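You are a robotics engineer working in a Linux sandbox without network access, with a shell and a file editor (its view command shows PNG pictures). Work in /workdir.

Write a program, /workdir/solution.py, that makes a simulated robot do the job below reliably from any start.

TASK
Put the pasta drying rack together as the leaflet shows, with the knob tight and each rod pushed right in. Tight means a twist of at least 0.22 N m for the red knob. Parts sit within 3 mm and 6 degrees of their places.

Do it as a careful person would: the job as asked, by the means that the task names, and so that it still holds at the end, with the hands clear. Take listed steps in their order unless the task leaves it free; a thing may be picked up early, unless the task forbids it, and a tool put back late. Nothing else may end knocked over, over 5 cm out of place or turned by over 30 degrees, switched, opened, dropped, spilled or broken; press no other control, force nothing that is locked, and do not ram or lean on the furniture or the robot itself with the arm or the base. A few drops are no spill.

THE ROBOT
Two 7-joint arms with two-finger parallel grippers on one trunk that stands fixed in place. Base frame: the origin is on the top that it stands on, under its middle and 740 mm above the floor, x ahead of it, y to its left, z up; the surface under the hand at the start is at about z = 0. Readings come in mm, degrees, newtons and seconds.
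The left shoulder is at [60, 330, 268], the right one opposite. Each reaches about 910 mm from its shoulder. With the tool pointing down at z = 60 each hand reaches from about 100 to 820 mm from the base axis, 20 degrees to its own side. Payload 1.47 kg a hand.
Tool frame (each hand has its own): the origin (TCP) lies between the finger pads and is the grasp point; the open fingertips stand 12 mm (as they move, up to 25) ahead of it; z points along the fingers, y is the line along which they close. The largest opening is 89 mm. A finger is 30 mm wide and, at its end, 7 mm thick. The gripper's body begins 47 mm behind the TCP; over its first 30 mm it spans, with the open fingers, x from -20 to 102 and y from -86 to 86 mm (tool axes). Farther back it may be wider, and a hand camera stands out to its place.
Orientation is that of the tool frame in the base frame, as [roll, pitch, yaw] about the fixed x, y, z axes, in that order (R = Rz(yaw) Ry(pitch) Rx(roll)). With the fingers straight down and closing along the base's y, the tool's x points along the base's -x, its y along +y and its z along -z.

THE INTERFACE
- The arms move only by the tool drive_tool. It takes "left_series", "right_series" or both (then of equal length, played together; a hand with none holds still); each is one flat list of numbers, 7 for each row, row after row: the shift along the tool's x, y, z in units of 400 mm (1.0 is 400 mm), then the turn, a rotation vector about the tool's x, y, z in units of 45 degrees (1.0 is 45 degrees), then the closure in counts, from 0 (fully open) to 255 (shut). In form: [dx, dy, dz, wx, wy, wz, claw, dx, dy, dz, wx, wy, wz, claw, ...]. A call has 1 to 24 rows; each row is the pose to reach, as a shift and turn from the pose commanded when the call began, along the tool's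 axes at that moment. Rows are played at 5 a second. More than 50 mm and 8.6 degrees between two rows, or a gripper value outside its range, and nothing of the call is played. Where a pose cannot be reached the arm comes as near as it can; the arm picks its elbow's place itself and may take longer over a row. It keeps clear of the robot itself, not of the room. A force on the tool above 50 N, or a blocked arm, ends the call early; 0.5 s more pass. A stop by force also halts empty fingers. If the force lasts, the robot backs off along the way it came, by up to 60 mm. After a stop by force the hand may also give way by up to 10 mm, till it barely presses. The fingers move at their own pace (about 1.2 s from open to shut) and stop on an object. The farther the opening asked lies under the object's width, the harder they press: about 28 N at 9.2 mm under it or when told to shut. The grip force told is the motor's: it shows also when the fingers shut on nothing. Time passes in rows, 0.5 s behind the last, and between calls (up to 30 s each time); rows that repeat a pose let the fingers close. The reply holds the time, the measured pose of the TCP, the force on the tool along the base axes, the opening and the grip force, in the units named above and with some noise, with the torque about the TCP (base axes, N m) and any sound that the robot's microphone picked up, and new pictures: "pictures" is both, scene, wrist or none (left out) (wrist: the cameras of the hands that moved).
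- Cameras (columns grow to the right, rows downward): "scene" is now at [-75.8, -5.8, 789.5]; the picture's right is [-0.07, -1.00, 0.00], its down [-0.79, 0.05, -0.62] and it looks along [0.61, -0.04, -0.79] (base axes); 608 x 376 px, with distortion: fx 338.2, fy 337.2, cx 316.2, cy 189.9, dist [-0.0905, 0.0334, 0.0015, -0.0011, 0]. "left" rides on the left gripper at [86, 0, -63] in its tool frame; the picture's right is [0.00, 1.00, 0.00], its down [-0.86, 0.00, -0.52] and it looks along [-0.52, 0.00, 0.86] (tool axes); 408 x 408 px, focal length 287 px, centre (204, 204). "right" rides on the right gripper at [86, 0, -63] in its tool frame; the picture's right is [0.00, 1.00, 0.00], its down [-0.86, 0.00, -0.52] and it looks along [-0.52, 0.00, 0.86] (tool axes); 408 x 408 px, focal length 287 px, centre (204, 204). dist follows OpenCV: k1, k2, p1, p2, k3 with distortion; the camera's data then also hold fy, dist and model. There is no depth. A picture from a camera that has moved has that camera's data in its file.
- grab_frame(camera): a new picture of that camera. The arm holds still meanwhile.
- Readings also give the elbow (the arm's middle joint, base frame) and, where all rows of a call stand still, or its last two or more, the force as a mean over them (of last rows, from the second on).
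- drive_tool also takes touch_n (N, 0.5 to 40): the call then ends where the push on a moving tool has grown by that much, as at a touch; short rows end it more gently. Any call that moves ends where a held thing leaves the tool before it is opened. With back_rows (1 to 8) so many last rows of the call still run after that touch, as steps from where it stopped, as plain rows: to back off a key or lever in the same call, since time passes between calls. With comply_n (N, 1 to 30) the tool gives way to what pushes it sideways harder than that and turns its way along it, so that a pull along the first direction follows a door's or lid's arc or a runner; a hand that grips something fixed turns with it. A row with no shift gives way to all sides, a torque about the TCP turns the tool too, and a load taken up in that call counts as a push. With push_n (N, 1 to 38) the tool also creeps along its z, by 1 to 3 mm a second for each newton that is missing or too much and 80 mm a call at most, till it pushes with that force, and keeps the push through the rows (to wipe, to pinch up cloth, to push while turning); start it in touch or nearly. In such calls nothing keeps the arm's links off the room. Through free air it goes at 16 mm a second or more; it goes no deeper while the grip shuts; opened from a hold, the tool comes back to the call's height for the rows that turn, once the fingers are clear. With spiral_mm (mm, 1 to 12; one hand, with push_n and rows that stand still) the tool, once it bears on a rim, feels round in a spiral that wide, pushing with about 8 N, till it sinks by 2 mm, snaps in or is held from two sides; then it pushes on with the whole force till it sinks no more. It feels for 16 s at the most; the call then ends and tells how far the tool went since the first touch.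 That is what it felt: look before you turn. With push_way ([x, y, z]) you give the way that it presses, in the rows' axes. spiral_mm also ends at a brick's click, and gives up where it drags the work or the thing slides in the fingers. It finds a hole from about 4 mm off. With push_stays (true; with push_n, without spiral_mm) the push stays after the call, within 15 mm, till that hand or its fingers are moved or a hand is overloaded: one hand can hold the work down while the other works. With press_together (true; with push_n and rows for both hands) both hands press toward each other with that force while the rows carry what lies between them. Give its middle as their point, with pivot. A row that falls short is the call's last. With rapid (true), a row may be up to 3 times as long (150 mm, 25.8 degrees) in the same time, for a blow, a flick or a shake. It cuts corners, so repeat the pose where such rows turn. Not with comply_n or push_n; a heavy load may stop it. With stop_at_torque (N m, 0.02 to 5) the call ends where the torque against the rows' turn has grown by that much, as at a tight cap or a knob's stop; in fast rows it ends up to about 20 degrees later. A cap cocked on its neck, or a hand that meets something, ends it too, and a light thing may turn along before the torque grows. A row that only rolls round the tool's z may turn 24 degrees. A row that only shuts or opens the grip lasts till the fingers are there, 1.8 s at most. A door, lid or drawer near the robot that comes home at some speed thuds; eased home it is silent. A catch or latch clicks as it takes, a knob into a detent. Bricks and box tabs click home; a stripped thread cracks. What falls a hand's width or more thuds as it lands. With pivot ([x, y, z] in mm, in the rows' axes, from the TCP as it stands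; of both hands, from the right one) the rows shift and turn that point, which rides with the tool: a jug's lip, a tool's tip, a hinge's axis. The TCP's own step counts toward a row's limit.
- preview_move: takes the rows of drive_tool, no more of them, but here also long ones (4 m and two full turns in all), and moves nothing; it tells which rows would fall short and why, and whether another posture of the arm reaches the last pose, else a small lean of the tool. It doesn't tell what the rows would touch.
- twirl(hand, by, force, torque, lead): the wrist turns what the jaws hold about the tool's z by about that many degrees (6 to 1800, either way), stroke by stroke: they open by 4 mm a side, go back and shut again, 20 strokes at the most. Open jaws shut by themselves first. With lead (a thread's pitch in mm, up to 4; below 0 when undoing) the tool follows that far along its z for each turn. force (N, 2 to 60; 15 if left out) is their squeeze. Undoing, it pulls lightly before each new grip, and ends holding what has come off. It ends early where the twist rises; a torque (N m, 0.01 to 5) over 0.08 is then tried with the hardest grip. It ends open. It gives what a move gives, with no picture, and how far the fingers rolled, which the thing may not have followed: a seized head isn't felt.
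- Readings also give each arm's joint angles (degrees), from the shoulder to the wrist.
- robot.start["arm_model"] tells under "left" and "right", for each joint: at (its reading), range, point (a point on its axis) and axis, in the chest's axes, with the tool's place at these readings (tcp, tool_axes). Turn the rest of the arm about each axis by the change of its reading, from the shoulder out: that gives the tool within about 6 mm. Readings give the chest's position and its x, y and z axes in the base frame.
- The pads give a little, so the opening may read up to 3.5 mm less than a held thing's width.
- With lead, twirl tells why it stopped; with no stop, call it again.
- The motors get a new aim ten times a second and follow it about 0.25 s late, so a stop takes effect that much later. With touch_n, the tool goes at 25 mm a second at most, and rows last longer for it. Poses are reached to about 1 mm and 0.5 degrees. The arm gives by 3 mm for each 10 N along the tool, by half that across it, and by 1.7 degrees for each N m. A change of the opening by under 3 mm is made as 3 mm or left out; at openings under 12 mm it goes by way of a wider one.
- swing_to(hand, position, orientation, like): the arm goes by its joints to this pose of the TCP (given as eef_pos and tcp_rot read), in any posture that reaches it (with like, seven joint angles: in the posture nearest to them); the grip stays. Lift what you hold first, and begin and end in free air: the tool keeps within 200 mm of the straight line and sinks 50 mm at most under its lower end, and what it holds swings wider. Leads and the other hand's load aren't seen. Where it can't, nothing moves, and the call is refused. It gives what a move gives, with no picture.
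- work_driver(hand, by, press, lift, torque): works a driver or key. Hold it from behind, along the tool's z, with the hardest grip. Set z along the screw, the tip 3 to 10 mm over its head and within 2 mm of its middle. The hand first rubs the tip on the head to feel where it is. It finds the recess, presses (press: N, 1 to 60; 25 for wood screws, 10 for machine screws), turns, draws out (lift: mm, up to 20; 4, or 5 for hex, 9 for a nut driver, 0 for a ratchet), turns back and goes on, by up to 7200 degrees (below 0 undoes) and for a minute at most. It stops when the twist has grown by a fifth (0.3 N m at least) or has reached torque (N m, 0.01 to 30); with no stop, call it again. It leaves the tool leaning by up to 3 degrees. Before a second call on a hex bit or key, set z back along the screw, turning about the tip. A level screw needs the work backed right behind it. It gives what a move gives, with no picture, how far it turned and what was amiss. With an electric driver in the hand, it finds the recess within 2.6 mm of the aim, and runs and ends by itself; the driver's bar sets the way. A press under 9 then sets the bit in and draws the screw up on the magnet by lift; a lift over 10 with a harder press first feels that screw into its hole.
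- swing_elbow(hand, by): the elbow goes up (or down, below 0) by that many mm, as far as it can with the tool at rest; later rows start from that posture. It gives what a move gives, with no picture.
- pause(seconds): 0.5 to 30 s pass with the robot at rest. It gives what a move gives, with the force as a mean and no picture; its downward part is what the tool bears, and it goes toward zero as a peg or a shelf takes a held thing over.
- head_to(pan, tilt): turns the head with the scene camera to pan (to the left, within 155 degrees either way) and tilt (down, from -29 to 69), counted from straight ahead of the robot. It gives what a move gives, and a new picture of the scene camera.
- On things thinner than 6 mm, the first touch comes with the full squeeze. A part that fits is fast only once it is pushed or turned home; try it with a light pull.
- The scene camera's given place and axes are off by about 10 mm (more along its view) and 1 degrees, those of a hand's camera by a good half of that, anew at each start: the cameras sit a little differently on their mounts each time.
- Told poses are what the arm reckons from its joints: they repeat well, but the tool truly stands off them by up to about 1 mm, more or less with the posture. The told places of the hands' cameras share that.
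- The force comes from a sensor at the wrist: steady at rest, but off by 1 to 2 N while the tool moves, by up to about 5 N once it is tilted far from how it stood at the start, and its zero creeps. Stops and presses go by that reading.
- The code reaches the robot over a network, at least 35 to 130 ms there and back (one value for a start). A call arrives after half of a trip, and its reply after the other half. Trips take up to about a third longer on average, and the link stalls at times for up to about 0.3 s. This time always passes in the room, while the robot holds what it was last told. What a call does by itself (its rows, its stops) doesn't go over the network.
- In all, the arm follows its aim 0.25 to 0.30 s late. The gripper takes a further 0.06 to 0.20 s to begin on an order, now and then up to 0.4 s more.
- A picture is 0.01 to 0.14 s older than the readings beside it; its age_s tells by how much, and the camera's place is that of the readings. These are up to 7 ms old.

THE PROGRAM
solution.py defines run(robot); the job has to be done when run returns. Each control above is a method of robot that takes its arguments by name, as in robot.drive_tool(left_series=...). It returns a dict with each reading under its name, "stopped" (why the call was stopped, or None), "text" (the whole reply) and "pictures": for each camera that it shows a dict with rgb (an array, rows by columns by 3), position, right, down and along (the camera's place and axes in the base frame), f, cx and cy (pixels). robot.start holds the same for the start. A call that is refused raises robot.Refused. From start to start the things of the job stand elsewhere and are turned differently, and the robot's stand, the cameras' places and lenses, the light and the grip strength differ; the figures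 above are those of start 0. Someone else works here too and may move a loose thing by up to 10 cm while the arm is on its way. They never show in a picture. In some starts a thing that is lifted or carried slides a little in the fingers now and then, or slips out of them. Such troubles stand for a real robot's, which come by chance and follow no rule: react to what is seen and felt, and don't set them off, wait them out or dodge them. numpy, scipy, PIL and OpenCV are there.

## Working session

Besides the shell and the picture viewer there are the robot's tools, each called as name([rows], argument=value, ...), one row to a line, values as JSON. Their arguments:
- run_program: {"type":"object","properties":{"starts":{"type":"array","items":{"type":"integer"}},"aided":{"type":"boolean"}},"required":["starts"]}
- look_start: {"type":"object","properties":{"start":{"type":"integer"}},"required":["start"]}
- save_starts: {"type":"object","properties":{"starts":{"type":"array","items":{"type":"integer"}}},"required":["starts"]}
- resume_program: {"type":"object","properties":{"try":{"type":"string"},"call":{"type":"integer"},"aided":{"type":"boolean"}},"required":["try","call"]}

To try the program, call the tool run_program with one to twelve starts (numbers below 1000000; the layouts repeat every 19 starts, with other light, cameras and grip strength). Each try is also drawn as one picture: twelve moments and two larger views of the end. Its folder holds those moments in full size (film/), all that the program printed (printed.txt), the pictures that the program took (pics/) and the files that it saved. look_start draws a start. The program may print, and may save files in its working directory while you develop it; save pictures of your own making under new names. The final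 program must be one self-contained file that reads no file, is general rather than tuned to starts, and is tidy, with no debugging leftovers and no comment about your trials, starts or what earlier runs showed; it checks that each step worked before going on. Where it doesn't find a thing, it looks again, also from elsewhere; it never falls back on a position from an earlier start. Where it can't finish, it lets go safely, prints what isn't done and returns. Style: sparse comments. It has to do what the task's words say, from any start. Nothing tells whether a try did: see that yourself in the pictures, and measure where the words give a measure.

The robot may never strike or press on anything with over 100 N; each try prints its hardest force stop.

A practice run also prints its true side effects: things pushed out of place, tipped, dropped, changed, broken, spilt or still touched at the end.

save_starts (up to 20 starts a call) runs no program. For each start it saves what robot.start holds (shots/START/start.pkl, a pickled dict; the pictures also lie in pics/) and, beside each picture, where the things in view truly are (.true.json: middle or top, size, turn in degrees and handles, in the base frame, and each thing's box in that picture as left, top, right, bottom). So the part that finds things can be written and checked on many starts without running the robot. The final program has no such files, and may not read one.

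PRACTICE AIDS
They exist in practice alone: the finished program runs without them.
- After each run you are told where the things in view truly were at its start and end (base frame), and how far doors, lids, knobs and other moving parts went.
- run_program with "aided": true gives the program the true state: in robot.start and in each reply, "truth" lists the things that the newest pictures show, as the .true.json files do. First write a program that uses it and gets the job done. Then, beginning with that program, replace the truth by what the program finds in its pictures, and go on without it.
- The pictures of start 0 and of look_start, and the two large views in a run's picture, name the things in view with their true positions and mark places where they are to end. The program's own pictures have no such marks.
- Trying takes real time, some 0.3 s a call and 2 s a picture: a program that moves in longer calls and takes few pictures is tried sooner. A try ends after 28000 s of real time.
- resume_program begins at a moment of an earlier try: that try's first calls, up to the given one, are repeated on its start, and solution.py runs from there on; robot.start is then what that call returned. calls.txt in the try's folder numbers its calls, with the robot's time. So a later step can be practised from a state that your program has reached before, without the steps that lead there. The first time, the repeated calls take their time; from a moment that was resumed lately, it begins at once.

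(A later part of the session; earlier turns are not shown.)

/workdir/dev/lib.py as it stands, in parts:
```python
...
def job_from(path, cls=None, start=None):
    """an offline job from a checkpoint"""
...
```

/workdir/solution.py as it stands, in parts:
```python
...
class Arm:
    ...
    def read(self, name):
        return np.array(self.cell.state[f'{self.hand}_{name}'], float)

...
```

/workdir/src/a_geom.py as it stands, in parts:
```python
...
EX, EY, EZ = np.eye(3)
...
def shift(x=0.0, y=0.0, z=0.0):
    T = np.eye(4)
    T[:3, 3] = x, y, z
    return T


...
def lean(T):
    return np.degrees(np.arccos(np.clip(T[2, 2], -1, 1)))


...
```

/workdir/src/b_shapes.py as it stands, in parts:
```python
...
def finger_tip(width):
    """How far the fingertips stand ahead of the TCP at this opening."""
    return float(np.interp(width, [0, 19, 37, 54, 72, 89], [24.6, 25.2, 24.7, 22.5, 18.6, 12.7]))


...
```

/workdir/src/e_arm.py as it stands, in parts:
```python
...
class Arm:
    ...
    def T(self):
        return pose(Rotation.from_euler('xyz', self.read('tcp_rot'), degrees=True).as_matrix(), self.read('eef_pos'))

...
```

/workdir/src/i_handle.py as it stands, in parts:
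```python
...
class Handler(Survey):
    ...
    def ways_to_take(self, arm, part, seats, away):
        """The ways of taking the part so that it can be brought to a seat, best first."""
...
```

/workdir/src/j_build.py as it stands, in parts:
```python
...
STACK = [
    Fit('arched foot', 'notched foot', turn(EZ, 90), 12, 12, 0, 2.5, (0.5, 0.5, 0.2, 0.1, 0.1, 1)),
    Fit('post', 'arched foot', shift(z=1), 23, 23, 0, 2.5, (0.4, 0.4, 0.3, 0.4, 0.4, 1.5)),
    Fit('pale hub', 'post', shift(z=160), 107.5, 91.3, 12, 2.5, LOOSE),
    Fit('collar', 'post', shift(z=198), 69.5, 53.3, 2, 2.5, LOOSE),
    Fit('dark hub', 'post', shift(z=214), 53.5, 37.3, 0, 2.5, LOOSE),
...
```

```bash
cd /workdir/dev; export OMP_NUM_THREADS=1; (timeout 500 python3 dry.py 3 > /tmp/dry3.txt 2>&1 &) ; timeout 500 python3 t_fall.py post 15 | tail -12; sleep 20; cat /tmp/dry3.txt; diff <(cat ../bak/ctx9a/g_grasp.py) ../src/g_grasp.py
```

```text
post {np.int64(2): '11/11', np.int64(1): '4/4'}
38c38
<     for yaw in range(0, 360, 90):
---
>     for height, beyond, opening, toll in ((32, 11, 36, 0), (32, 4, 30, 2), (60, 4, 30, 3)):
40,42c40,41
<             for k in (1, -1):
<                 T = shift(z=POST_SHOULDER + 32) @ turn(EZ, yaw) @ turn(EY, -k * slant) @ turn(EX, 180) @ shift(z=-14)
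<                 grasps.append(Grasp(T, 15.2, 36, cost + (k < 0)))
---
>             grasps += [grip((0, 0, POST_SHOULDER + height), yaw, k * slant, beyond, 15.2, opening, cost + toll + (k < 0))
>                        for yaw in range(0, 360, 90) for k in (1, -1)]
```

```bash
cd /workdir/dev; export OMP_NUM_THREADS=1; python3 -c "
from lib import *
print(11-finger_tip(15.2))
job=job_from('/workdir/runs/037_start41/cp_m123.pkl')
st=STACK[1]; part=job.parts['post']
print(part in job.bodies, part.T[:3,3], lean(part.T))
seats=[shift(z=st.drop)@job.parts[st.base].T@st.seat@t for t in part.twins]; away=(st.clear+40-st.drop)*EZ
for a in job.arms.values():
    w=job.ways_to_take(a,part,seats,away); print(a.hand,len(w),w and (w[0].cost,w[0].grasp.opening))
"; sleep 30; cat /tmp/dry3.txt; ls /workdir/runs/037_start41/*.pkl | grep cp_
```

```text
-14.079999999999998
True [521.12  54.97  31.94] 95.56019487085021
left 1 (np.float64(15.213812980539458), 30)
right 8 (np.float64(12.53835894849091), 30)
/workdir/runs/037_start41/cp_00.pkl
/workdir/runs/037_start41/cp_01.pkl
/workdir/runs/037_start41/cp_02.pkl
/workdir/runs/037_start41/cp_03.pkl
/workdir/runs/037_start41/cp_m108.pkl
/workdir/runs/037_start41/cp_m123.pkl
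/workdir/runs/037_start41/cp_m127.pkl
/workdir/runs/037_start41/cp_m131.pkl
/workdir/runs/037_start41/cp_m135.pkl
/workdir/runs/037_start41/cp_m139.pkl
/workdir/runs/037_start41/cp_m143.pkl
/workdir/runs/037_start41/cp_m37.pkl
```

```bash
cd /workdir; cat src/e_arm.py
```

```text
# ---------------------------------------------------------------- the arms

OPEN = 88.8
HAND_CAMERA = shift(86.2, 0, -63.5) @ turn(EY, -31.2) @ turn(EZ, 90)
HAND_LENS = {'f': 287.0, 'cx': 204, 'cy': 204, 'rgb': np.empty((408, 408, 0))}


def gripper_balls(width, closing_to=None):
    """Balls (x, y, z, radius) in the tool frame. The fingertips advance as they close."""
    tip, balls = finger_tip(width if closing_to is None else closing_to), []
    for k in (1, -1):
        balls += [(x, k * (width / 2 + 3.5), tip - z, 4.5) for x in (-11, -4, 4, 11) for z in (4.5, 12)]
        balls += [(x, k * (width / 2 + 7), tip - z, 8) for x in (-7.5, 7.5) for z in (21, 33)]
        balls += [(0, k * (width / 2 + 14), tip - 52, 17)]
    balls += [(0, k * (width / 2 + 20), -68, 22) for k in (1, -1)] + [(0, y, -69, 22) for y in (-18, 0, 18)]
    return np.array(balls + [(0, -14, -108, 42), (0, 14, -108, 42), (0, 0, -145, 42), (86, 0, -74, 24), (64, 0, -104, 18)])


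class Arm:
    def __init__(self, cell, hand):
        self.cell, self.hand = cell, hand
        self.chain = Chain(cell.state, hand)
        self.claw, self.trail = 0, []

    def read(self, name):
        return np.array(self.cell.state[f'{self.hand}_{name}'], float)

    @property
    def T(self):
        return pose(Rotation.from_euler('xyz', self.read('tcp_rot'), degrees=True).as_matrix(), self.read('eef_pos'))

    @property
    def q(self):
        return self.read('joint angles')

    @property
    def width(self):
        return float(self.read('width'))

    @property
    def force(self):
        return self.read('contact_force')

    @property
    def other(self):
        return self.cell.arms[HANDS[self.hand == 'left']]

    @property
    def load(self):
        return next((b for b in self.cell.bodies if b.hand == self.hand), None)

    def distance(self, body):
        return np.linalg.norm(body.T[:3, 3] - self.chain.shoulder)

    # -------- room to move

    def balls(self, q, tool=None):
        """Centres (posture, ball, xyz) and radii of the arm and of the balls that its tool carries."""
        L = self.chain.links(q)
        links = L[:, self.chain.balls[:, 0].astype(int)]
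        arm = np.einsum('nkij,kj->nki', links[..., :3, :3], self.chain.balls[:, 1:4]) + links[..., :3, 3]
        tool = gripper_balls(self.width) if tool is None else tool
        T = L[:, 6] @ self.chain.tool
        hand = tool[:, :3] @ T[:, :3, :3].transpose(0, 2, 1) + T[:, None, :3, 3]
        return np.concatenate([arm, hand], 1), np.r_[self.chain.balls[:, 4], tool[:, 3]]

    def laden(self):
        """The balls of the gripper and of what it holds."""
        tool = gripper_balls(self.width)
        if self.load is None:
            return tool
        points = apply(self.load.T, self.load.shape.skin)
        points = points[np.unique(np.round(points / 9), axis=0, return_index=True)[1]]
        return np.r_[tool, np.c_[points, np.full(len(points), 2.0)]]

    def room(self, tool=None, skip=(), other=None, floor=0.0):
        """A function that gives each posture's least distance from the things, the table and the other arm.

        The other arm counts in the postures `other`; by default, as it stands."""
        tools, tool = self.cell.tools, self.laden() if tool is None else tool
        things = [b for b in self.cell.bodies if b.hand != self.hand and b not in skip and not (b.hand and other is not None)]
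        tree = cKDTree(np.concatenate([apply(b.at(tools), b.shape.skin) for b in things] + [FIXTURES]))
        far = np.array([[0, 0, 1e4, 0]])
        for q in [self.other.q] if other is None else other:
            centres, radii = self.other.balls(q, None if self.other.load in skip else self.other.laden())
            far = np.r_[far, np.c_[centres[0], radii]]

        def clearance(q):
            centres, radii = self.balls(q, tool)
            radii[:len(self.chain.balls)] += 10
            free = np.minimum(tree.query(centres, distance_upper_bound=120)[0], centres[..., 2] - floor) - radii
            robot = np.array([(cdist(c, far[:, :3]) - far[:, 3]).min(1) for c in centres]) - radii
            return np.minimum(np.minimum(free, robot - 12).min(1), 50)
        return clearance

    def seeds(self, T):
        chain = self.chain
        aim = -chain.side * heading(T[:3, 3] - 200 * T[:3, 2] - chain.shoulder)
        shapes = [(0, 15, 0), (70, -25, -60), (120, -45, -95), (-25, 35, 30), (25, 30, -35)]
        if self.cell.dither:
            shapes += [(a, -60 if abs(a) > 90 else 30, -a) for a in self.cell.rng.uniform(-175, 175, 8)]
        return np.array([self.q] + [(aim + a, b, c, 105, 0, 70, 0) for a, b, c in shapes])

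    def postures(self, routes, costs, clearance, margin=8.0, travel=1.0):
        """For routes (lists of tool poses) the postures that follow them: (cost, route number, postures), best first."""
        routes = np.array(routes)
        q = np.concatenate([self.seeds(route[0]) for route in routes])
        number = np.repeat(np.arange(len(routes)), len(q) // len(routes))
        q = self.chain.solve(routes[number, 0], q, 14, True)[0]
        track, free = np.zeros((len(q), 0, 7)), np.full(len(q), 50.0)
        for k in range(routes.shape[1]):
            q, good = self.chain.solve(routes[number, k], q, 14)
            good &= self.chain.slack(q) > 7
            if good.any():
                free[good] = np.minimum(free[good], clearance(q[good]))
            good &= free > margin
            track = np.concatenate([track, q[:, None]], 1)[good]
            q, number, free = q[good], number[good], free[good]
            if not good.any():
                return []
        strain = self.chain.strain(track.reshape(-1, 7)).reshape(len(q), -1).max(1)
        costs = costs + self.cell.rng.uniform(0, self.cell.dither, len(routes))
        cost = costs[number] + strain + 6 / (free - margin + 3)
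        wrist = routes[number, 0] @ [0, 0, -200, 1]
        cost += np.maximum(80 - self.chain.side * wrist[:, 1], 0) / 60
        cost += travel * np.linalg.norm((track[:, 0] - self.q) * JOINT_WEIGHT, axis=1) / 150
        return [(cost[k], number[k], track[k]) for k in np.argsort(cost)]

    def path(self, goal, clearance, effort):
        """Postures that lead to the goal by straight swings of the joints, or None. Grows a tree from each end."""
        ends = np.array([self.q, goal])
        end_room = clearance(ends)

        def advance(a, b):
            centres = self.balls(np.linspace(a, b, 5))[0]
            q = np.linspace(a, b, int(np.linalg.norm(np.diff(centres, axis=0), axis=2).sum(0).max() / 10) + 3)
            away = np.linalg.norm((q[:, None] - ends) * JOINT_WEIGHT, axis=2)
            need = np.minimum((end_room - 1.5 + 0.5 * away).min(1), 22)
            for k in range(0, len(q), 16):
                blocked = clearance(q[k:k + 16]) < need[k:k + 16]
                if blocked.any():
                    return q[max(k + blocked.argmax() - 3, 0)]
            return b

        rng, hints = np.random.default_rng(effort), [goal]
        for back, up in ((0, 80), (0, 160), (100, 40), (80, 240)):
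            for q, T in zip(ends, self.chain.tcp(ends)):
                raised, good = self.chain.solve(shift(*(back * unit((self.chain.shoulder - T[:3, 3]) * [1, 1, 0]) + up * EZ)) @ T, q)
                hints += list(raised[good])
        hints += self.trail[:-9:-1]
        trees = [[[ends[0]]], [[ends[1]]]]
        for n in range(effort):
            tips = np.array([way[-1] for tree in trees for way in tree])
            target = hints[n // 2] if n < 2 * len(hints) else tips[rng.integers(len(tips))] + rng.normal(size=7) * rng.uniform(5, 40)
            target = np.clip(target, self.chain.low + 5, self.chain.high - 5)
            for tree in trees[::(-1) ** n]:
                way = min(tree, key=lambda w: np.linalg.norm((w[-1] - target) * JOINT_WEIGHT))
                target = advance(way[-1], target)
                tree.append(way + [target])
            if np.array_equal(trees[0][-1][-1], trees[1][-1][-1]):
                way, short = trees[0][-1] + trees[1][-1][::-1], []
                while len(way) > 1:
                    way = way[next(k for k in range(len(way) - 1, 0, -1) if k == 1 or np.array_equal(advance(way[0], way[k]), way[k])):]
                    short.append(way[0])
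                return short
        return None

    # -------- moving

    def check_hold(self):
        part = self.load
        if part and abs(self.width - part.held_width + 1.5) > 4:
            part.T, part.hand = part.at(self.cell.tools), None
            raise self.cell.lose(part)

    def act(self, name, **arguments):
        """Makes a move. Returns why it stopped short, if it did."""
        stopped = self.cell.call(name, **arguments)['stopped']
        self.check_hold()
        return stopped

    def swing(self, goal):
        """One straight swing of the joints, halved where the tool would stray too far for a single call."""
        places = self.chain.tcp(np.linspace(self.q, goal, 9))[:, :3, 3]
        stray = np.linalg.norm(places - np.linspace(places[0], places[-1], 9), axis=1).max()
        if stray > 130 or places[:, 2].min() < min(places[0, 2], places[-1, 2]) - 30:
            self.swing((self.q + goal) / 2)
            return self.swing(goal)
        self.trail.append(self.q)
        T = self.chain.tcp(goal)[0]
        angles = Rotation.from_matrix(T[:3, :3]).as_euler('xyz', degrees=True)
        stopped = self.act('swing_to', hand=self.hand, position=T[:3, 3].tolist(), orientation=angles.tolist(), like=goal.tolist())
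        if stopped:
            raise Failed(f'the {self.hand} arm was stopped: {stopped}')

    def back_off(self):
        """Draws the tool straight out of a narrow place, by the way that leaves it most room."""
        clearance, T = self.room(floor=TRAY_Z), self.T
        now = clearance(self.q[None])[0]
        if now > 22:
            return
        ways = [unit(EZ * up - T[:3, 2] * back) * length for length in (40, 80, 120) for up, back in ((1, 0), (1, 1), (0, 1))]
        q, good = self.chain.solve(np.array([shift(*(s * way)) @ T for way in ways for s in np.linspace(0.1, 1, 10)]), np.tile(self.q, (90, 1)))
        free = np.where(good, clearance(q), -99).reshape(len(ways), -1)
        worth = np.minimum(free[:, -1], 26) + 4 * np.minimum(free.min(1) - now + 1, 0) - np.linalg.norm(ways, axis=1) / 100
        if worth.max() > now:
            self.drive(shift(*ways[worth.argmax()]) @ T, 15)

    def follow(self, options):
        """Swings to the start of the best option that there is a way to. Returns that option."""
        if options:
            self.back_off()
        for option, effort in [(option, 70) for option in options[:4]] + [(option, 700) for option in options[:9:4]]:
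            way = self.path(option[2][0], self.room(floor=TRAY_Z), effort)
            if way is not None:
                try:
                    for q in way:
                        self.swing(q)
                    return option
                except self.cell.robot.Refused:
                    continue
        raise Failed(f'the {self.hand} arm finds no way')

    def go(self, poses, costs, margin=20.0, other=None):
        """Swings to the best of these tool poses."""
        return self.follow(self.postures([[T] for T in poses], costs, self.room(other=other), margin))

    def park(self):
        places = [self.chain.shoulder + (x, self.chain.side * y, z) for x, y, z in ((340, 90, 130), (380, 0, 200), (300, 170, 100))]
        if min(np.linalg.norm(self.T[:3, 3] - p) for p in places) > 20:
            poses = [from_above(*p, yaw) for p in places for yaw in range(0, 360, 45)]
            self.go(poses, np.arange(len(poses)) // 8)

    def make_room(self, options, tool=None):
        """Parks the other arm if it stands near the best option's postures."""
        if options and self.room(tool, self.cell.bodies, floor=-100)(options[0][2]).min() < 30:
            self.other.park()

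    def row(self, goal):
        d = gap(inv(self.T) @ goal, np.eye(4))
        return np.r_[d[:3] / 400, d[3:] / 45]

    def series(self, rows):
        return {f'{self.hand}_series': [float(v) for row in rows for v in (*row, self.claw)]}

    def play(self, rows, **options):
        return self.act('drive_tool', **self.series(rows), **options)

    def drive(self, goal, step=25.0, turn_step=7.0, **options):
        """Moves the tool straight to the goal."""
        for _ in range(12):
            distance, angle = apart(goal, self.T)
            n = int(max(distance / step, angle / turn_step)) + 1
            stopped = self.play(np.linspace(0, self.row(goal), n + 1)[1:25], **options)
            if stopped or n <= 24:
                return stopped
        return 'it does not get there'

    def slide(self, way, step=25.0, **options):
        return self.drive(shift(*way) @ self.T, step, **options)

    def settle(self, goal, back, point=(0, 0, 0), within=0.3):
        """Brings a point of the tool exactly to its place at the goal.

        The arm ignores steps under a millimetre, so each try comes in afresh from the side `back`."""
        if apart(goal, self.T)[0] > 15 or apart(goal, self.T)[1] > 4:
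            self.drive(goal, 12, 4)
        for _ in range(5):
            miss = apply(goal, point) - apply(self.T, point)
            if np.linalg.norm(np.cross(miss, back)) < within and abs(miss @ back) < 1 and apart(goal, self.T)[1] < 0.6:
                break
            self.play([self.row(shift(*3 * back) @ goal), self.row(goal)])

    def open_to(self, width):
        self.claw = int(round(np.clip(255 * (1 - width / OPEN), 0, 255)))
        self.play(np.zeros((2, 6)))

    def let_go(self, way=None):
        """Opens the fingers a little and draws them away, by default straight back."""
        part = self.load
        if part:
            part.T, part.hand = part.at(self.cell.tools), None
        self.open_to(self.width + 14)
        self.slide(-50 * self.T[:3, 2] if way is None else way, 10, touch_n=8)


JOINT_WEIGHT = np.array([1.0, 1.3, 0.8, 1.0, 0.6, 0.6, 0.35])
# In plan: the head's mast, and a fence before the wall and the sideboard at the table's right end.
FENCE = [(x, y) for x in (-60, 0, 60) for y in (-50, 50)] + [
    p for ends in (((-300, -430), (-70, -430)), ((-30, -470), (-30, -690)), ((-30, -690), (420, -690))) for p in np.linspace(*ends, 14)]
FIXTURES = np.array([(x, y, z) for x, y in FENCE for z in range(0, 900, 30)], float)


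class Cell:
    """The robot, its last readings and what is known of the things. Dither varies the arms' choices on a retry."""

    def __init__(self, robot):
        self.robot, self.state, self.bodies = robot, dict(robot.start), []
        self.arms = {hand: Arm(self, hand) for hand in HANDS}
        self.mounts = {hand: HAND_CAMERA for hand in HANDS}
        self.rng, self.dither = np.random.default_rng(0), 0.0

    def call(self, name, **arguments):
        reply = getattr(self.robot, name)(**arguments)
        self.state.update(reply)
        return reply

    @property
    def tools(self):
        return {hand: arm.T for hand, arm in self.arms.items()}

    def lose(self, part):
        """Notes that the part has to be looked for, and gives the exception that says so."""
        self.bodies.remove(part)
        return Failed(f'the {part.name} is not where it should be')

    def slide_both(self, ways, step, **options):
        """Shifts both tools at once (arm: way)."""
        n = min(int(max(np.linalg.norm(way) for way in ways.values()) / step) + 1, 24)
        for arm, way in ways.items():
            options.update(arm.series(np.linspace(0, arm.row(shift(*way) @ arm.T), n + 1)[1:]))
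        return self.call('drive_tool', **options)['stopped']

    def screens(self, hand, tools, links=True):
        """What of the robot may hide things from this hand's camera: fingers, and balls for the rest."""
        balls = []
        for arm in self.arms.values():
            if arm.hand != hand:
                gripper = gripper_balls(arm.width)
                centres, radii = arm.balls(arm.q, gripper[:0])
                balls += list(np.c_[centres[0], radii]) * links
                balls += [ball for ball in np.c_[apply(tools[arm.hand], gripper[:, :3]), gripper[:, 3]] if ball[3] > 17.5]
        return [(finger_shape(arm.width), tools[arm.hand]) for arm in self.arms.values()], balls

    def view(self, picture, hand=None):
        if hand:
            camera = self.tools[hand] @ self.mounts[hand]
        else:
            axes = Rotation.from_matrix(np.column_stack([picture[k] for k in ('right', 'down', 'along')]))
            camera = pose(axes.as_matrix(), picture['position'])
        return View(picture, camera, hand, self.tools, *self.screens(hand, self.tools))

    def look(self, camera):
        picture = self.call('grab_frame', camera=camera)['pictures'][camera]
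        return self.view(picture, camera if camera in HANDS else None)


def gaze(target, distance, azimuth, tilt, roll=0.0):
    """The tool pose whose camera looks at the target, heading along azimuth and tilted up from straight down."""
    camera = shift(*target) @ turn(EZ, azimuth) @ turn(EY, 180 - tilt) @ turn(EZ, 90 + roll) @ shift(z=-distance)
    return camera @ inv(HAND_CAMERA)


def from_above(x, y, z, yaw):
    """The tool pointing down, its camera looking towards the heading yaw."""
    return upright(x, y, z, yaw) @ turn(EY, 180)
```

```bash
cd /workdir; cat /tmp/dry3.txt; cat dev/build.py; cat src/a_geom.py; cat src/d_chain.py
```

```text
"""build.py main.py [checkpoint.pkl] -> solution.py ; build.py final"""
import sys, glob, base64, zlib, pickle
src = '\n\n'.join(open(f).read().rstrip('\n') + '\n' for f in sorted(glob.glob('/workdir/src/[a-z]_*.py')))
if sys.argv[1] == 'final':
    out = ''.join(l for l in src.splitlines(True) if not l.rstrip().endswith('#DEV'))
else:
    out = src + open('/workdir/dev/rec.py').read()
    if len(sys.argv) > 2:
        raw = open(sys.argv[2], 'rb').read(); print('resume at call', pickle.loads(raw)['calls'])
        out += f"CP = _pk.loads(_zl.decompress(_b64.b64decode({base64.b64encode(zlib.compress(raw))!r})))\n"
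    else: out += 'CP = None\n'
    import os
    out += f"DROP = {os.environ.get('DROP', 0)}\nLAST = {os.environ.get('LAST', 99)}\n" + (open(sys.argv[1]).read() if sys.argv[1] != 'dev' else '')
compile(out, 'solution.py', 'exec')
open('/workdir/solution.py', 'w').write(out)
"""Assembles the pasta drying rack: feet, post, hubs, collar, washer, knob, then eight rods."""
from collections import Counter, namedtuple
from contextlib import suppress

import cv2
import numpy as np
from scipy.sparse import csr_matrix
from scipy.spatial import cKDTree
from scipy.spatial.distance import cdist
from scipy.spatial.transform import Rotation

EX, EY, EZ = np.eye(3)
HANDS = ('left', 'right')


class Failed(Exception):
    """A step could not be done."""


# ---------------------------------------------------------------- poses (4 x 4, mm and degrees)

def unit(v):
    return np.asarray(v, float) / np.linalg.norm(v)


def shift(x=0.0, y=0.0, z=0.0):
    T = np.eye(4)
    T[:3, 3] = x, y, z
    return T


def turn(axis, angle):
    T = np.eye(4)
    T[:3, :3] = cv2.Rodrigues(np.radians(angle) * np.asarray(axis, float))[0]
    return T


def pose(R, p):
    T = np.eye(4)
    T[:3, :3], T[:3, 3] = R, p
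    return T


def inv(T):
    return pose(T[:3, :3].T, -T[:3, :3].T @ T[:3, 3])


def apply(T, points):
    return np.asarray(points, float) @ T[:3, :3].T + T[:3, 3]


def rotvec(R):
    return Rotation.from_matrix(R[:3, :3]).as_rotvec(degrees=True)


def nudge(T, d):
    """T shifted by d[:3] and turned about its own origin by d[3:], in the outer axes."""
    return pose(turn(d[3:], 1)[:3, :3] @ T[:3, :3], T[:3, 3] + d[:3])


def gap(A, B):
    """The nudge that takes B to A."""
    return np.r_[A[:3, 3] - B[:3, 3], rotvec(A[:3, :3] @ B[:3, :3].T)]


def apart(A, B):
    d = gap(A, B)
    return np.linalg.norm(d[:3]), np.linalg.norm(d[3:])


def between(A, B, s):
    return nudge(A, s * gap(B, A))


def heading(v):
    return np.degrees(np.arctan2(v[1], v[0]))


def lean(T):
    return np.degrees(np.arccos(np.clip(T[2, 2], -1, 1)))


def wrap(angle, period=360):
    return (angle + period / 2) % period - period / 2


def upright(x, y, z, yaw=0.0):
    return shift(x, y, z) @ turn(EZ, yaw)


# ---------------------------------------------------------------- arm kinematics

def capsules(rows, spacing):
    """Balls (link, x, y, z, radius) strung along capsules."""
    balls = []
    for link, a, b, r in rows:
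        n = int(np.ceil(np.linalg.norm(np.subtract(b, a)) / spacing)) + 1
        balls += [(link, *p, r) for p in np.linspace(a, b, n)]
    return np.array(balls)


# The right arm's links with all joints at zero, from the shoulder; the left arm mirrors them.
LINK_BALLS = capsules([
    (1, (0, 72, 0), (0, 72, 100), 52), (1, (0, 40, 120), (0, 0, 135), 52), (1, (0, 0, 165), (0, 0, 200), 52),
    (2, (15, 0, 230), (52, 0, 293), 52), (3, (52, -70, 293), (-10, -70, 350), 48),
    (3, (-20, -35, 375), (-25, 0, 400), 48), (3, (-25, 0, 435), (-25, 0, 510), 46),
    (4, (-25, -30, 550), (-25, -50, 635), 38), (5, (-25, 0, 635), (-101, 0, 635), 44),
    (5, (-101, 0, 665), (-101, 0, 725), 42)], 35)


class Chain:
    """One arm's kinematics, for many postures at a time."""

    def __init__(self, start, hand):
        model = start['arm_model'][hand]
        undo, axes, points = np.eye(4), [], []
        for axis, point, at in zip(model['axis'], model['point'], model['at']):
            axes.append(undo[:3, :3] @ unit(axis))
            points.append(apply(undo, point))
            undo = shift(*points[-1]) @ turn(axes[-1], -at) @ shift(*-points[-1]) @ undo
        self.axes, self.points = np.array(axes), np.array(points) - points[0]
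        self.tool = shift(*-points[0]) @ undo @ pose(np.array(model['tool_axes']).T, model['tcp'])
        self.shoulder = np.array(start['chest position']) + points[0]
        self.low, self.high = np.array(model['range']).T
        self.side = 1 if hand == 'left' else -1
        self.balls = LINK_BALLS * [1, 1, -self.side, 1, 1]
        self.cross = np.array([np.cross(np.eye(3), a) for a in self.axes])

    def links(self, q):
        a = np.radians(np.atleast_2d(q))[:, :, None, None]
        steps = np.tile(np.eye(4), (len(a), 7, 1, 1))
        R = np.eye(3) + np.sin(a) * self.cross + (1 - np.cos(a)) * (self.cross @ self.cross)
        steps[:, :, :3, :3] = R
        steps[:, :, :3, 3] = self.points - np.einsum('nkij,kj->nki', R, self.points)
        steps[:, 0, :3, 3] += self.shoulder
        for k in range(1, 7):
            steps[:, k] = steps[:, k - 1] @ steps[:, k]
        return steps

    def tcp(self, q):
        return self.links(q)[:, 6] @ self.tool

    def solve(self, goals, seeds, rounds=30, rolling=False):
        """Postures near the seeds that reach the goals, and which of them do; rolling lets joints pass their stops."""
        q = np.array(np.atleast_2d(seeds), float)
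        goals = np.broadcast_to(goals, (len(q), 4, 4))
        for _ in range(rounds):
            L = self.links(q)
            T = L[:, 6] @ self.tool
            spin = Rotation.from_matrix(goals[:, :3, :3] @ T[:, :3, :3].transpose(0, 2, 1)).as_rotvec()
            miss = np.c_[(goals[:, :3, 3] - T[:, :3, 3]) / 300, spin]
            size = np.linalg.norm(miss, axis=1)
            if size.max() < 2e-4:
                break
            axes = np.einsum('nkij,kj->nki', L[:, :, :3, :3], self.axes)
            points = np.einsum('nkij,kj->nki', L[:, :, :3, :3], self.points) + L[:, :, :3, 3]
            J = np.concatenate([np.cross(axes, T[:, None, :3, 3] - points) / 300, axes], 2)
            H = J.transpose(0, 2, 1) @ J + (1e-4 + 0.05 * size ** 2)[:, None, None] * np.eye(6)
            step = (J @ np.linalg.solve(H, miss[:, :, None]))[:, :, 0]
            q += np.degrees(step)
            if rolling:
                q[:, ::2] = wrap(q[:, ::2])
            else:
                q = np.clip(q, self.low, self.high)
        return q, size < 1e-3

    def slack(self, q):
        return np.minimum(q - self.low, self.high - q).min(1)

    def strain(self, q):
        """Grows near the joints' stops, with a straight elbow or wrist, and with a twisted arm."""
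        straight = (np.maximum(55 - q[:, 3], 0) / 20) ** 2 + (np.maximum(25 - np.abs(q[:, 5]), 0) / 15) ** 2
        return 8 / self.slack(q) + straight + (q[:, 2] / 110) ** 2 + (q[:, 4] / 130) ** 2 + (np.maximum(np.abs(q[:, 1]) - 55, 0) / 25) ** 2
```

```bash
cd /workdir; cat src/b_shapes.py
```

```text
# ---------------------------------------------------------------- the parts' shapes

TRAY_Z, TRAY_HALF = 10.0, (165.0, 175.0)
FOOT_H, POST_SEAT, POST_SHOULDER, SHAFT_TOP, STUD_TOP = 24.0, 23.0, 160.0, 251.3, 267.5
HUB_R, HUB_H, BORE_Z, BORE_DEPTH, COLLAR_H, WASHER_H, ROD_HALF = 36.0, 38.0, 13.7, 22.0, 16.0, 2.5, 75.0
FIRST_BORE = {'pale hub': 0, 'dark hub': 45}
ROD_ROW = 38.0 * (np.arange(8) - 3.5)
KNOB_HEAD = [(10.5, 9.5), (16, 15.5), (17, 25), (13.5, 30), (6, 32)]


class Shape:
    """Edges to look for, convex solids that hide things, and surface points to keep clear of."""

    def __init__(self):
        self.edges, self.drums, self.rounds, self.solids, self.skin = [], [], [], [], []

    def line(self, a, b, weight=1.0, spacing=4.0):
        a, b = np.array(a, float), np.array(b, float)
        n = max(3, round(np.linalg.norm(b - a) / spacing))
        along = ((np.arange(n) + 1) / (n + 1))[:, None]
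        self.edges.append((a + along * (b - a), np.tile(unit(b - a), (n, 1)), np.full(n, weight)))

    def loop(self, corners, weight=1.0, spacing=4.0):
        for a, b in zip(np.roll(corners, 1, 0), corners):
            self.line(a, b, weight, spacing)

    def square(self, half, z, weight=1.0):
        self.loop([(half, half, z), (-half, half, z), (-half, -half, z), (half, -half, z)], weight, 2.4)

    def ring(self, radius, T, weight=1.0, n=32):
        out = circle(n)
        self.edges.append((apply(T, out * radius), np.cross(EZ, out) @ T[:3, :3].T, np.full(n, weight)))

    def prism(self, outline, y0, y1, spacing=5.0):
        """A convex outline in x and z, drawn out along y."""
        outline = np.array(outline, float)
        sides = np.roll(outline, -1, 0) - outline
        normals = np.c_[sides[:, 1], -sides[:, 0]] / np.linalg.norm(sides, axis=1)[:, None]
        normals *= np.sign(((outline - outline.mean(0)) * normals).sum(1))[:, None]
        faces = np.c_[normals[:, 0], np.zeros(len(sides)), normals[:, 1], (normals * outline).sum(1)]
        self.solids.append(np.r_[faces, [[0, 1, 0, y1], [0, -1, 0, -y0]]])
        for corner, side in zip(outline, sides):
            for x, z in np.linspace(corner, corner + side, int(np.linalg.norm(side) / spacing) + 1, False):
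                self.skin += [(x, y, z) for y in np.linspace(y0, y1, int((y1 - y0) / spacing) + 2)]

    def box(self, xs, ys, zs):
        self.prism([(xs[0], zs[0]), (xs[1], zs[0]), (xs[1], zs[1]), (xs[0], zs[1])], *ys)

    def drum(self, radius, z0, z1, weight=1.0, top=None):
        """A cylinder, or a cone if its top radius differs."""
        top = radius if top is None else top
        slope = (top - radius) / (z1 - z0)
        faces = np.c_[circle(16)[:, :2], np.full(16, -slope), np.full(16, 0.985 * radius - slope * z0)]
        self.solids.append(np.r_[faces / np.hypot(1, slope), [[0, 0, 1, z1], [0, 0, -1, -z0]]])
        for r, z in np.linspace((radius, z0), (top, z1), int((z1 - z0) / 6) + 2):
            self.skin += list(circle(int(r) + 3) * r + z * EZ)
        for r in np.arange(top - 6, 0, -6):
            self.skin += list(circle(int(r) + 3) * r + z1 * EZ)
        if weight:
            self.drums.append((radius, z0, z1, weight))

    def rounded(self, profile, n):
        """A smooth convex body of revolution: only its outline shows."""
        self.rounds.append((np.concatenate([circle(40) * r + z * EZ for r, z in profile]), n))
        for (r0, z0), (r1, z1) in zip(profile, profile[1:]):
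            self.drum(r0, z0, z1, 0, r1)

    def samples(self, eye):
        """Points, directions, weights and edge numbers of all edges, as seen from the eye."""
        edges = list(self.edges)
        for radius, z0, z1, weight in self.drums:
            reach = np.hypot(*eye[:2])
            if reach > radius:
                z = np.linspace(z0, z1, max(3, round((z1 - z0) / 4)) + 2)[1:-1]
                for sign in (1, -1):
                    a = np.arctan2(eye[1], eye[0]) + sign * np.arccos(radius / reach)
                    points = np.c_[np.tile([radius * np.cos(a), radius * np.sin(a)], (len(z), 1)), z]
                    edges.append((points, np.tile(EZ, (len(z), 1)), np.full(len(z), weight)))
        edges += [outline(points, eye, n) for points, n in self.rounds]
        number = np.concatenate([np.full(len(e[2]), k) for k, e in enumerate(edges)])
        return (*(np.concatenate(column) for column in zip(*edges)), number)

    def hides(self, points, eye, shrink=0.35):
        hidden = np.zeros(len(points), bool)
        for faces in self.solids:
            a = points @ faces[:, :3].T - faces[:, 3] + shrink
            b = faces[:, :3] @ eye - faces[:, 3] + shrink
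            cross = a / (a - b + 1e-12)
            enter = np.where(a > 0, np.where(b > 0, 2, cross), 0).max(1)
            hidden |= enter < np.where((a <= 0) & (b > 0), cross, 1).min(1)
        return hidden

    def done(self):
        self.skin = np.array(self.skin)
        self.middle = (self.skin.min(0) + self.skin.max(0)) / 2
        self.radius = np.linalg.norm(self.skin - self.middle, axis=1).max()
        return self


def circle(n):
    a = np.arange(n) * 2 * np.pi / n
    return np.c_[np.cos(a), np.sin(a), np.zeros(n)]


def outline(points, eye, n):
    """Evenly spread samples of a convex body's outline."""
    rays = points - eye
    rays /= np.linalg.norm(rays, axis=1)[:, None]
    flat = rays @ np.linalg.svd(rays.mean(0)[None])[2].T
    flat = flat[:, 1:] / np.abs(flat[:, :1])
    hull = cv2.convexHull(1e3 * flat.astype(np.float32), returnPoints=False)[:, 0]
    hull = np.r_[hull, hull[0]]
    length = np.r_[0, np.cumsum(np.minimum(np.linalg.norm(np.diff(flat[hull], axis=0), axis=1), 0.4))]
    at = (np.arange(n) + 0.5) * length[-1] / n
    k = np.searchsorted(length, at) - 1
    a, b = points[hull[k]], points[hull[k + 1]]
    share = ((at - length[k]) / (length[k + 1] - length[k]))[:, None]
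    return a + share * (b - a), (b - a) / np.linalg.norm(b - a, axis=1)[:, None], np.ones(n)


def foot_shape(notch_up):
    s = Shape()
    notch = [(23, 24), (23, 12), (-23, 12), (-23, 24)] if notch_up else []
    arch = [] if notch_up else [(-23, 0), (-23, 12), (23, 12), (23, 0)]
    side = [(-110, 0), *arch, (110, 0), (110, 14), (85, 24), *notch, (-85, 24), (-110, 14)]
    for (x0, z0), (x1, z1) in zip(np.roll(side, 1, 0), side):
        for y in (-22, 22):
            s.line((x0, y, z0), (x1, y, z1), 0.3 if z0 == z1 == 0 else 1.0, 6)
        s.line((x1, -22, z1), (x1, 22, z1), 0.3 if z1 == 0 or abs(x1) == 85 else 1.0, 5)
    s.square(8.22, 12 if notch_up else 24)
    for k in (1, -1):
        s.prism([(23 * k, 0), (110 * k, 0), (110 * k, 14), (85 * k, 24), (23 * k, 24)], -22, 22)
    s.box((-25, 25), (-22, 22), (0, 12) if notch_up else (12, 24))
    return s.done()


def post_shape():
    s = Shape()
    for z0, z1, end in ((0, POST_SEAT, 0), (POST_SHOULDER, SHAFT_TOP, SHAFT_TOP)):
        for x, y in ((1, 1), (-1, 1), (-1, -1), (1, -1)):
            s.line((7.6 * x, 7.6 * y, z0), (7.6 * x, 7.6 * y, z1))
        s.square(7.6, end)
    s.box((-7.6, 7.6), (-7.6, 7.6), (0, SHAFT_TOP))
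    s.ring(16, shift(z=POST_SEAT))
    s.ring(16, shift(z=POST_SHOULDER))
    s.drum(16, POST_SEAT, POST_SEAT + 9)
    s.drum(16, POST_SEAT + 8, POST_SEAT + 18, 0, 13)
    s.drum(13.1, POST_SEAT + 17, POST_SHOULDER - 17)
    s.drum(13, POST_SHOULDER - 18, POST_SHOULDER - 8, 0, 16)
    s.drum(16, POST_SHOULDER - 9, POST_SHOULDER)
    s.drum(3.5, SHAFT_TOP - 1, STUD_TOP - 1)
    s.ring(2.6, shift(z=STUD_TOP), 0.5, 12)
    return s.done()


def hub_shape(first_bore):
    s = Shape()
    s.ring(HUB_R, shift(), 0.4, 48)
    s.ring(HUB_R, shift(z=25.9), 1.0, 48)
    s.ring(17, shift(z=25.9), 0.3)
    s.ring(17, shift(z=HUB_H))
    s.square(8.15, HUB_H)
    s.drum(HUB_R, 0, 25.9)
    s.drum(17, 25, HUB_H)
    for k in range(4):
        s.ring(5.15, turn(EZ, first_bore + 90 * k) @ shift(HUB_R - 0.2, 0, BORE_Z) @ turn(EY, 90), 1.0, 16)
    return s.done()


def collar_shape():
    s = Shape()
    s.ring(16.9, shift(), 0.5)
    s.ring(16.9, shift(z=COLLAR_H))
    s.square(8.3, COLLAR_H)
    s.square(8.3, 0)
    s.drum(16.9, 0, COLLAR_H)
    return s.done()


def washer_shape():
    s = Shape()
    for z in (0, WASHER_H):
        s.ring(17, shift(z=z), 1.0 if z else 0.5, 40)
        s.ring(4.1, shift(z=z), 1.0, 16)
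    s.drum(17, 0, WASHER_H, 0)
    return s.done()


def knob_shape():
    s = Shape()
    s.ring(11.2, shift(), 1.0, 24)
    s.drum(11, 0, 7)
    s.drum(10, 6, 11, 0)
    s.rounded(KNOB_HEAD, 48)
    return s.done()


def rod_shape():
    s = Shape()
    s.rounded([(3.5, -ROD_HALF), (5, 2.5 - ROD_HALF), (5, ROD_HALF - 2.5), (3.5, ROD_HALF)], 80)
    return s.done()


def row_shape():
    """The eight rods side by side on their two rails."""
    s = Shape()
    for y in ROD_ROW:
        s.loop([(-ROD_HALF, y - 5, 27), (ROD_HALF, y - 5, 27), (ROD_HALF, y + 5, 27), (-ROD_HALF, y + 5, 27)], 1.0, 12)
    for x in (-46, -38, 38, 46):
        for y in ROD_ROW[1:]:
            s.line((x, y - 30, 22), (x, y - 8, 22), 1.0, 12)
    s.box((-46, 46), (ROD_ROW[0], ROD_ROW[-1]), (TRAY_Z, 11))
    return s.done()


def tray_shape():
    s = Shape()
    x, y = TRAY_HALF
    for k in (1, -1):
        s.line((k * x, 12 - y, TRAY_Z), (k * x, y - 12, TRAY_Z), 1.0, 12)
        s.line((12 - x, k * y, TRAY_Z), (x - 12, k * y, TRAY_Z), 1.0, 12)
    s.prism([(-x, 0), (x, 0), (x, TRAY_Z), (-x, TRAY_Z)], -y, y, 8)
    return s.done()


def props_shape(places, half_width, half_length, height):
    """Blocks on a tray, at these places along x, that carry a part."""
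    s = Shape()
    for x in places:
        s.box((x - half_width, x + half_width), (-half_length, half_length), (TRAY_Z, height))
    return s.done()


def leaflet_shape():
    s = Shape()
    s.loop([(0, 210, 2), (0, -210, 2), (-153.5, -210, 267), (-153.5, 210, 267)], 1.0, 16)
    s.loop([(0, 210, 2), (-195, 210, 2), (-195, -210, 2), (0, -210, 2)], 1.0, 16)
    s.prism([(0, 1), (-153.5, 267), (-156, 265.5), (-3, 0)], -210, 210, 10)
    s.prism([(0, 0), (0, 2), (-195, 2), (-195, 0)], -210, 210, 30)
    return s.done()


def finger_tip(width):
    """How far the fingertips stand ahead of the TCP at this opening."""
    return float(np.interp(width, [0, 19, 37, 54, 72, 89], [24.6, 25.2, 24.7, 22.5, 18.6, 12.7]))


def finger_shape(width):
    s = Shape()
    tip = finger_tip(width)
    for half, inner, outer, back, front in ((16, 0, 7.5, 50, -0.3), (13, 4, 14.5, 50, 13), (16, 0, 24, 90, 44)):
        for k in (1, -1):
            ys = sorted([k * (width / 2 + inner), k * (width / 2 + outer)])
            s.prism([(-half, tip - back), (half, tip - back), (half, tip - front), (-half, tip - front)], *ys, 50)
    return s.done()


class Body:
    """A thing: T is its pose in the base frame, or in the tool frame of the hand that holds it.

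    Once mounted, it moves with its `base`, in whose frame it stands at `place` and belongs at `seat`."""

    def __init__(self, name, shape, T=None):
        self.name, self.shape, self.place = name, shape, T
        self.hand = self.base = self.seat = None

    @property
    def T(self):
        return self.place if self.base is None else self.base.T @ self.place

    @T.setter
    def T(self, T):
        self.place = T if self.base is None else inv(self.base.T) @ T

    def at(self, tools):
        return self.T if self.hand is None else tools[self.hand] @ self.T

    def mount(self, base, seat):
        T, self.base, self.seat = self.T, base, seat
        self.T = T
```

```bash
cd /workdir/dev; export OMP_NUM_THREADS=1; cat /tmp/dry3.txt; pgrep -fa dry.py; cat > lint.py <<'E'
"""unused names in the final solution.py"""
import ast, re, sys
from collections import Counter
src = open('/workdir/solution.py').read(); tree = ast.parse(src)
loads = Counter(n.id for n in ast.walk(tree) if isinstance(n, ast.Name) and isinstance(n.ctx, ast.Load))
attrs = Counter(n.attr for n in ast.walk(tree) if isinstance(n, ast.Attribute) and isinstance(n.ctx, ast.Load))
for n in tree.body:
    names = []
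    if isinstance(n, (ast.FunctionDef, ast.ClassDef)): names = [n.name]
    elif isinstance(n, ast.Assign): names = [x.id for t in n.targets for x in ast.walk(t) if isinstance(x, ast.Name)]
    elif isinstance(n, (ast.Import, ast.ImportFrom)): names = [(a.asname or a.name) for a in n.names]
    for k in names:
        if not loads[k] and k != 'run': print('global', k, n.lineno)
    if isinstance(n, ast.ClassDef):
        for m in n.body:
            if isinstance(m, ast.FunctionDef) and not attrs[m.name] and not m.name.startswith('__'): print('method', n.name, m.name)
for n in ast.walk(tree):
    if isinstance(n, ast.Attribute) and isinstance(n.ctx, ast.Store) and not attrs[n.attr]: print('attr', n.attr, n.lineno)
    if isinstance(n, ast.FunctionDef):
        ld = {x.id for x in ast.walk(n) if isinstance(x, ast.Name) and isinstance(x.ctx, ast.Load)}
        st = {x.id for x in ast.walk(n) if isinstance(x, ast.Name) and isinstance(x.ctx, ast.Store)} | {a.arg for a in n.args.args}
        for k in st - ld - {'_', 'self'}: print('local', n.name, k)
import builtins
known = set(dir(builtins)) | {x.id for x in ast.walk(tree) if isinstance(x, ast.Name) and isinstance(x.ctx, ast.Store)} | {a.arg for a in ast.walk(tree) if isinstance(a, ast.arg)} | {x.name for x in ast.walk(tree) if isinstance(x, (ast.FunctionDef, ast.ClassDef, ast.ExceptHandler))} | {(a.asname or a.name) for x in ast.walk(tree) if isinstance(x, (ast.Import, ast.ImportFrom)) for a in x.names}
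print('undefined', set(loads) - known)
L = src.splitlines(); print(len(L), 'lines; over 130:', sum(len(l) > 130 for l in L), 'over 140:', sum(len(l) > 140 for l in L), 'max', max(map(len, L)))
E
python3 build.py final; python3 lint.py; timeout 400 python3 dry.py 3
```

```text
3 left 0 calls 372 swing 6980 cpu 99 rss 135 site [481.39  37.64] 138
global between 71
global FOOT_H 94
local look_closely rough
local fix_stack score
undefined set()
2183 lines; over 130: 22 over 140: 5 max 146
3 left 0 calls 372 swing 6980 cpu 103 rss 136 site [481.39  37.64] 138
```

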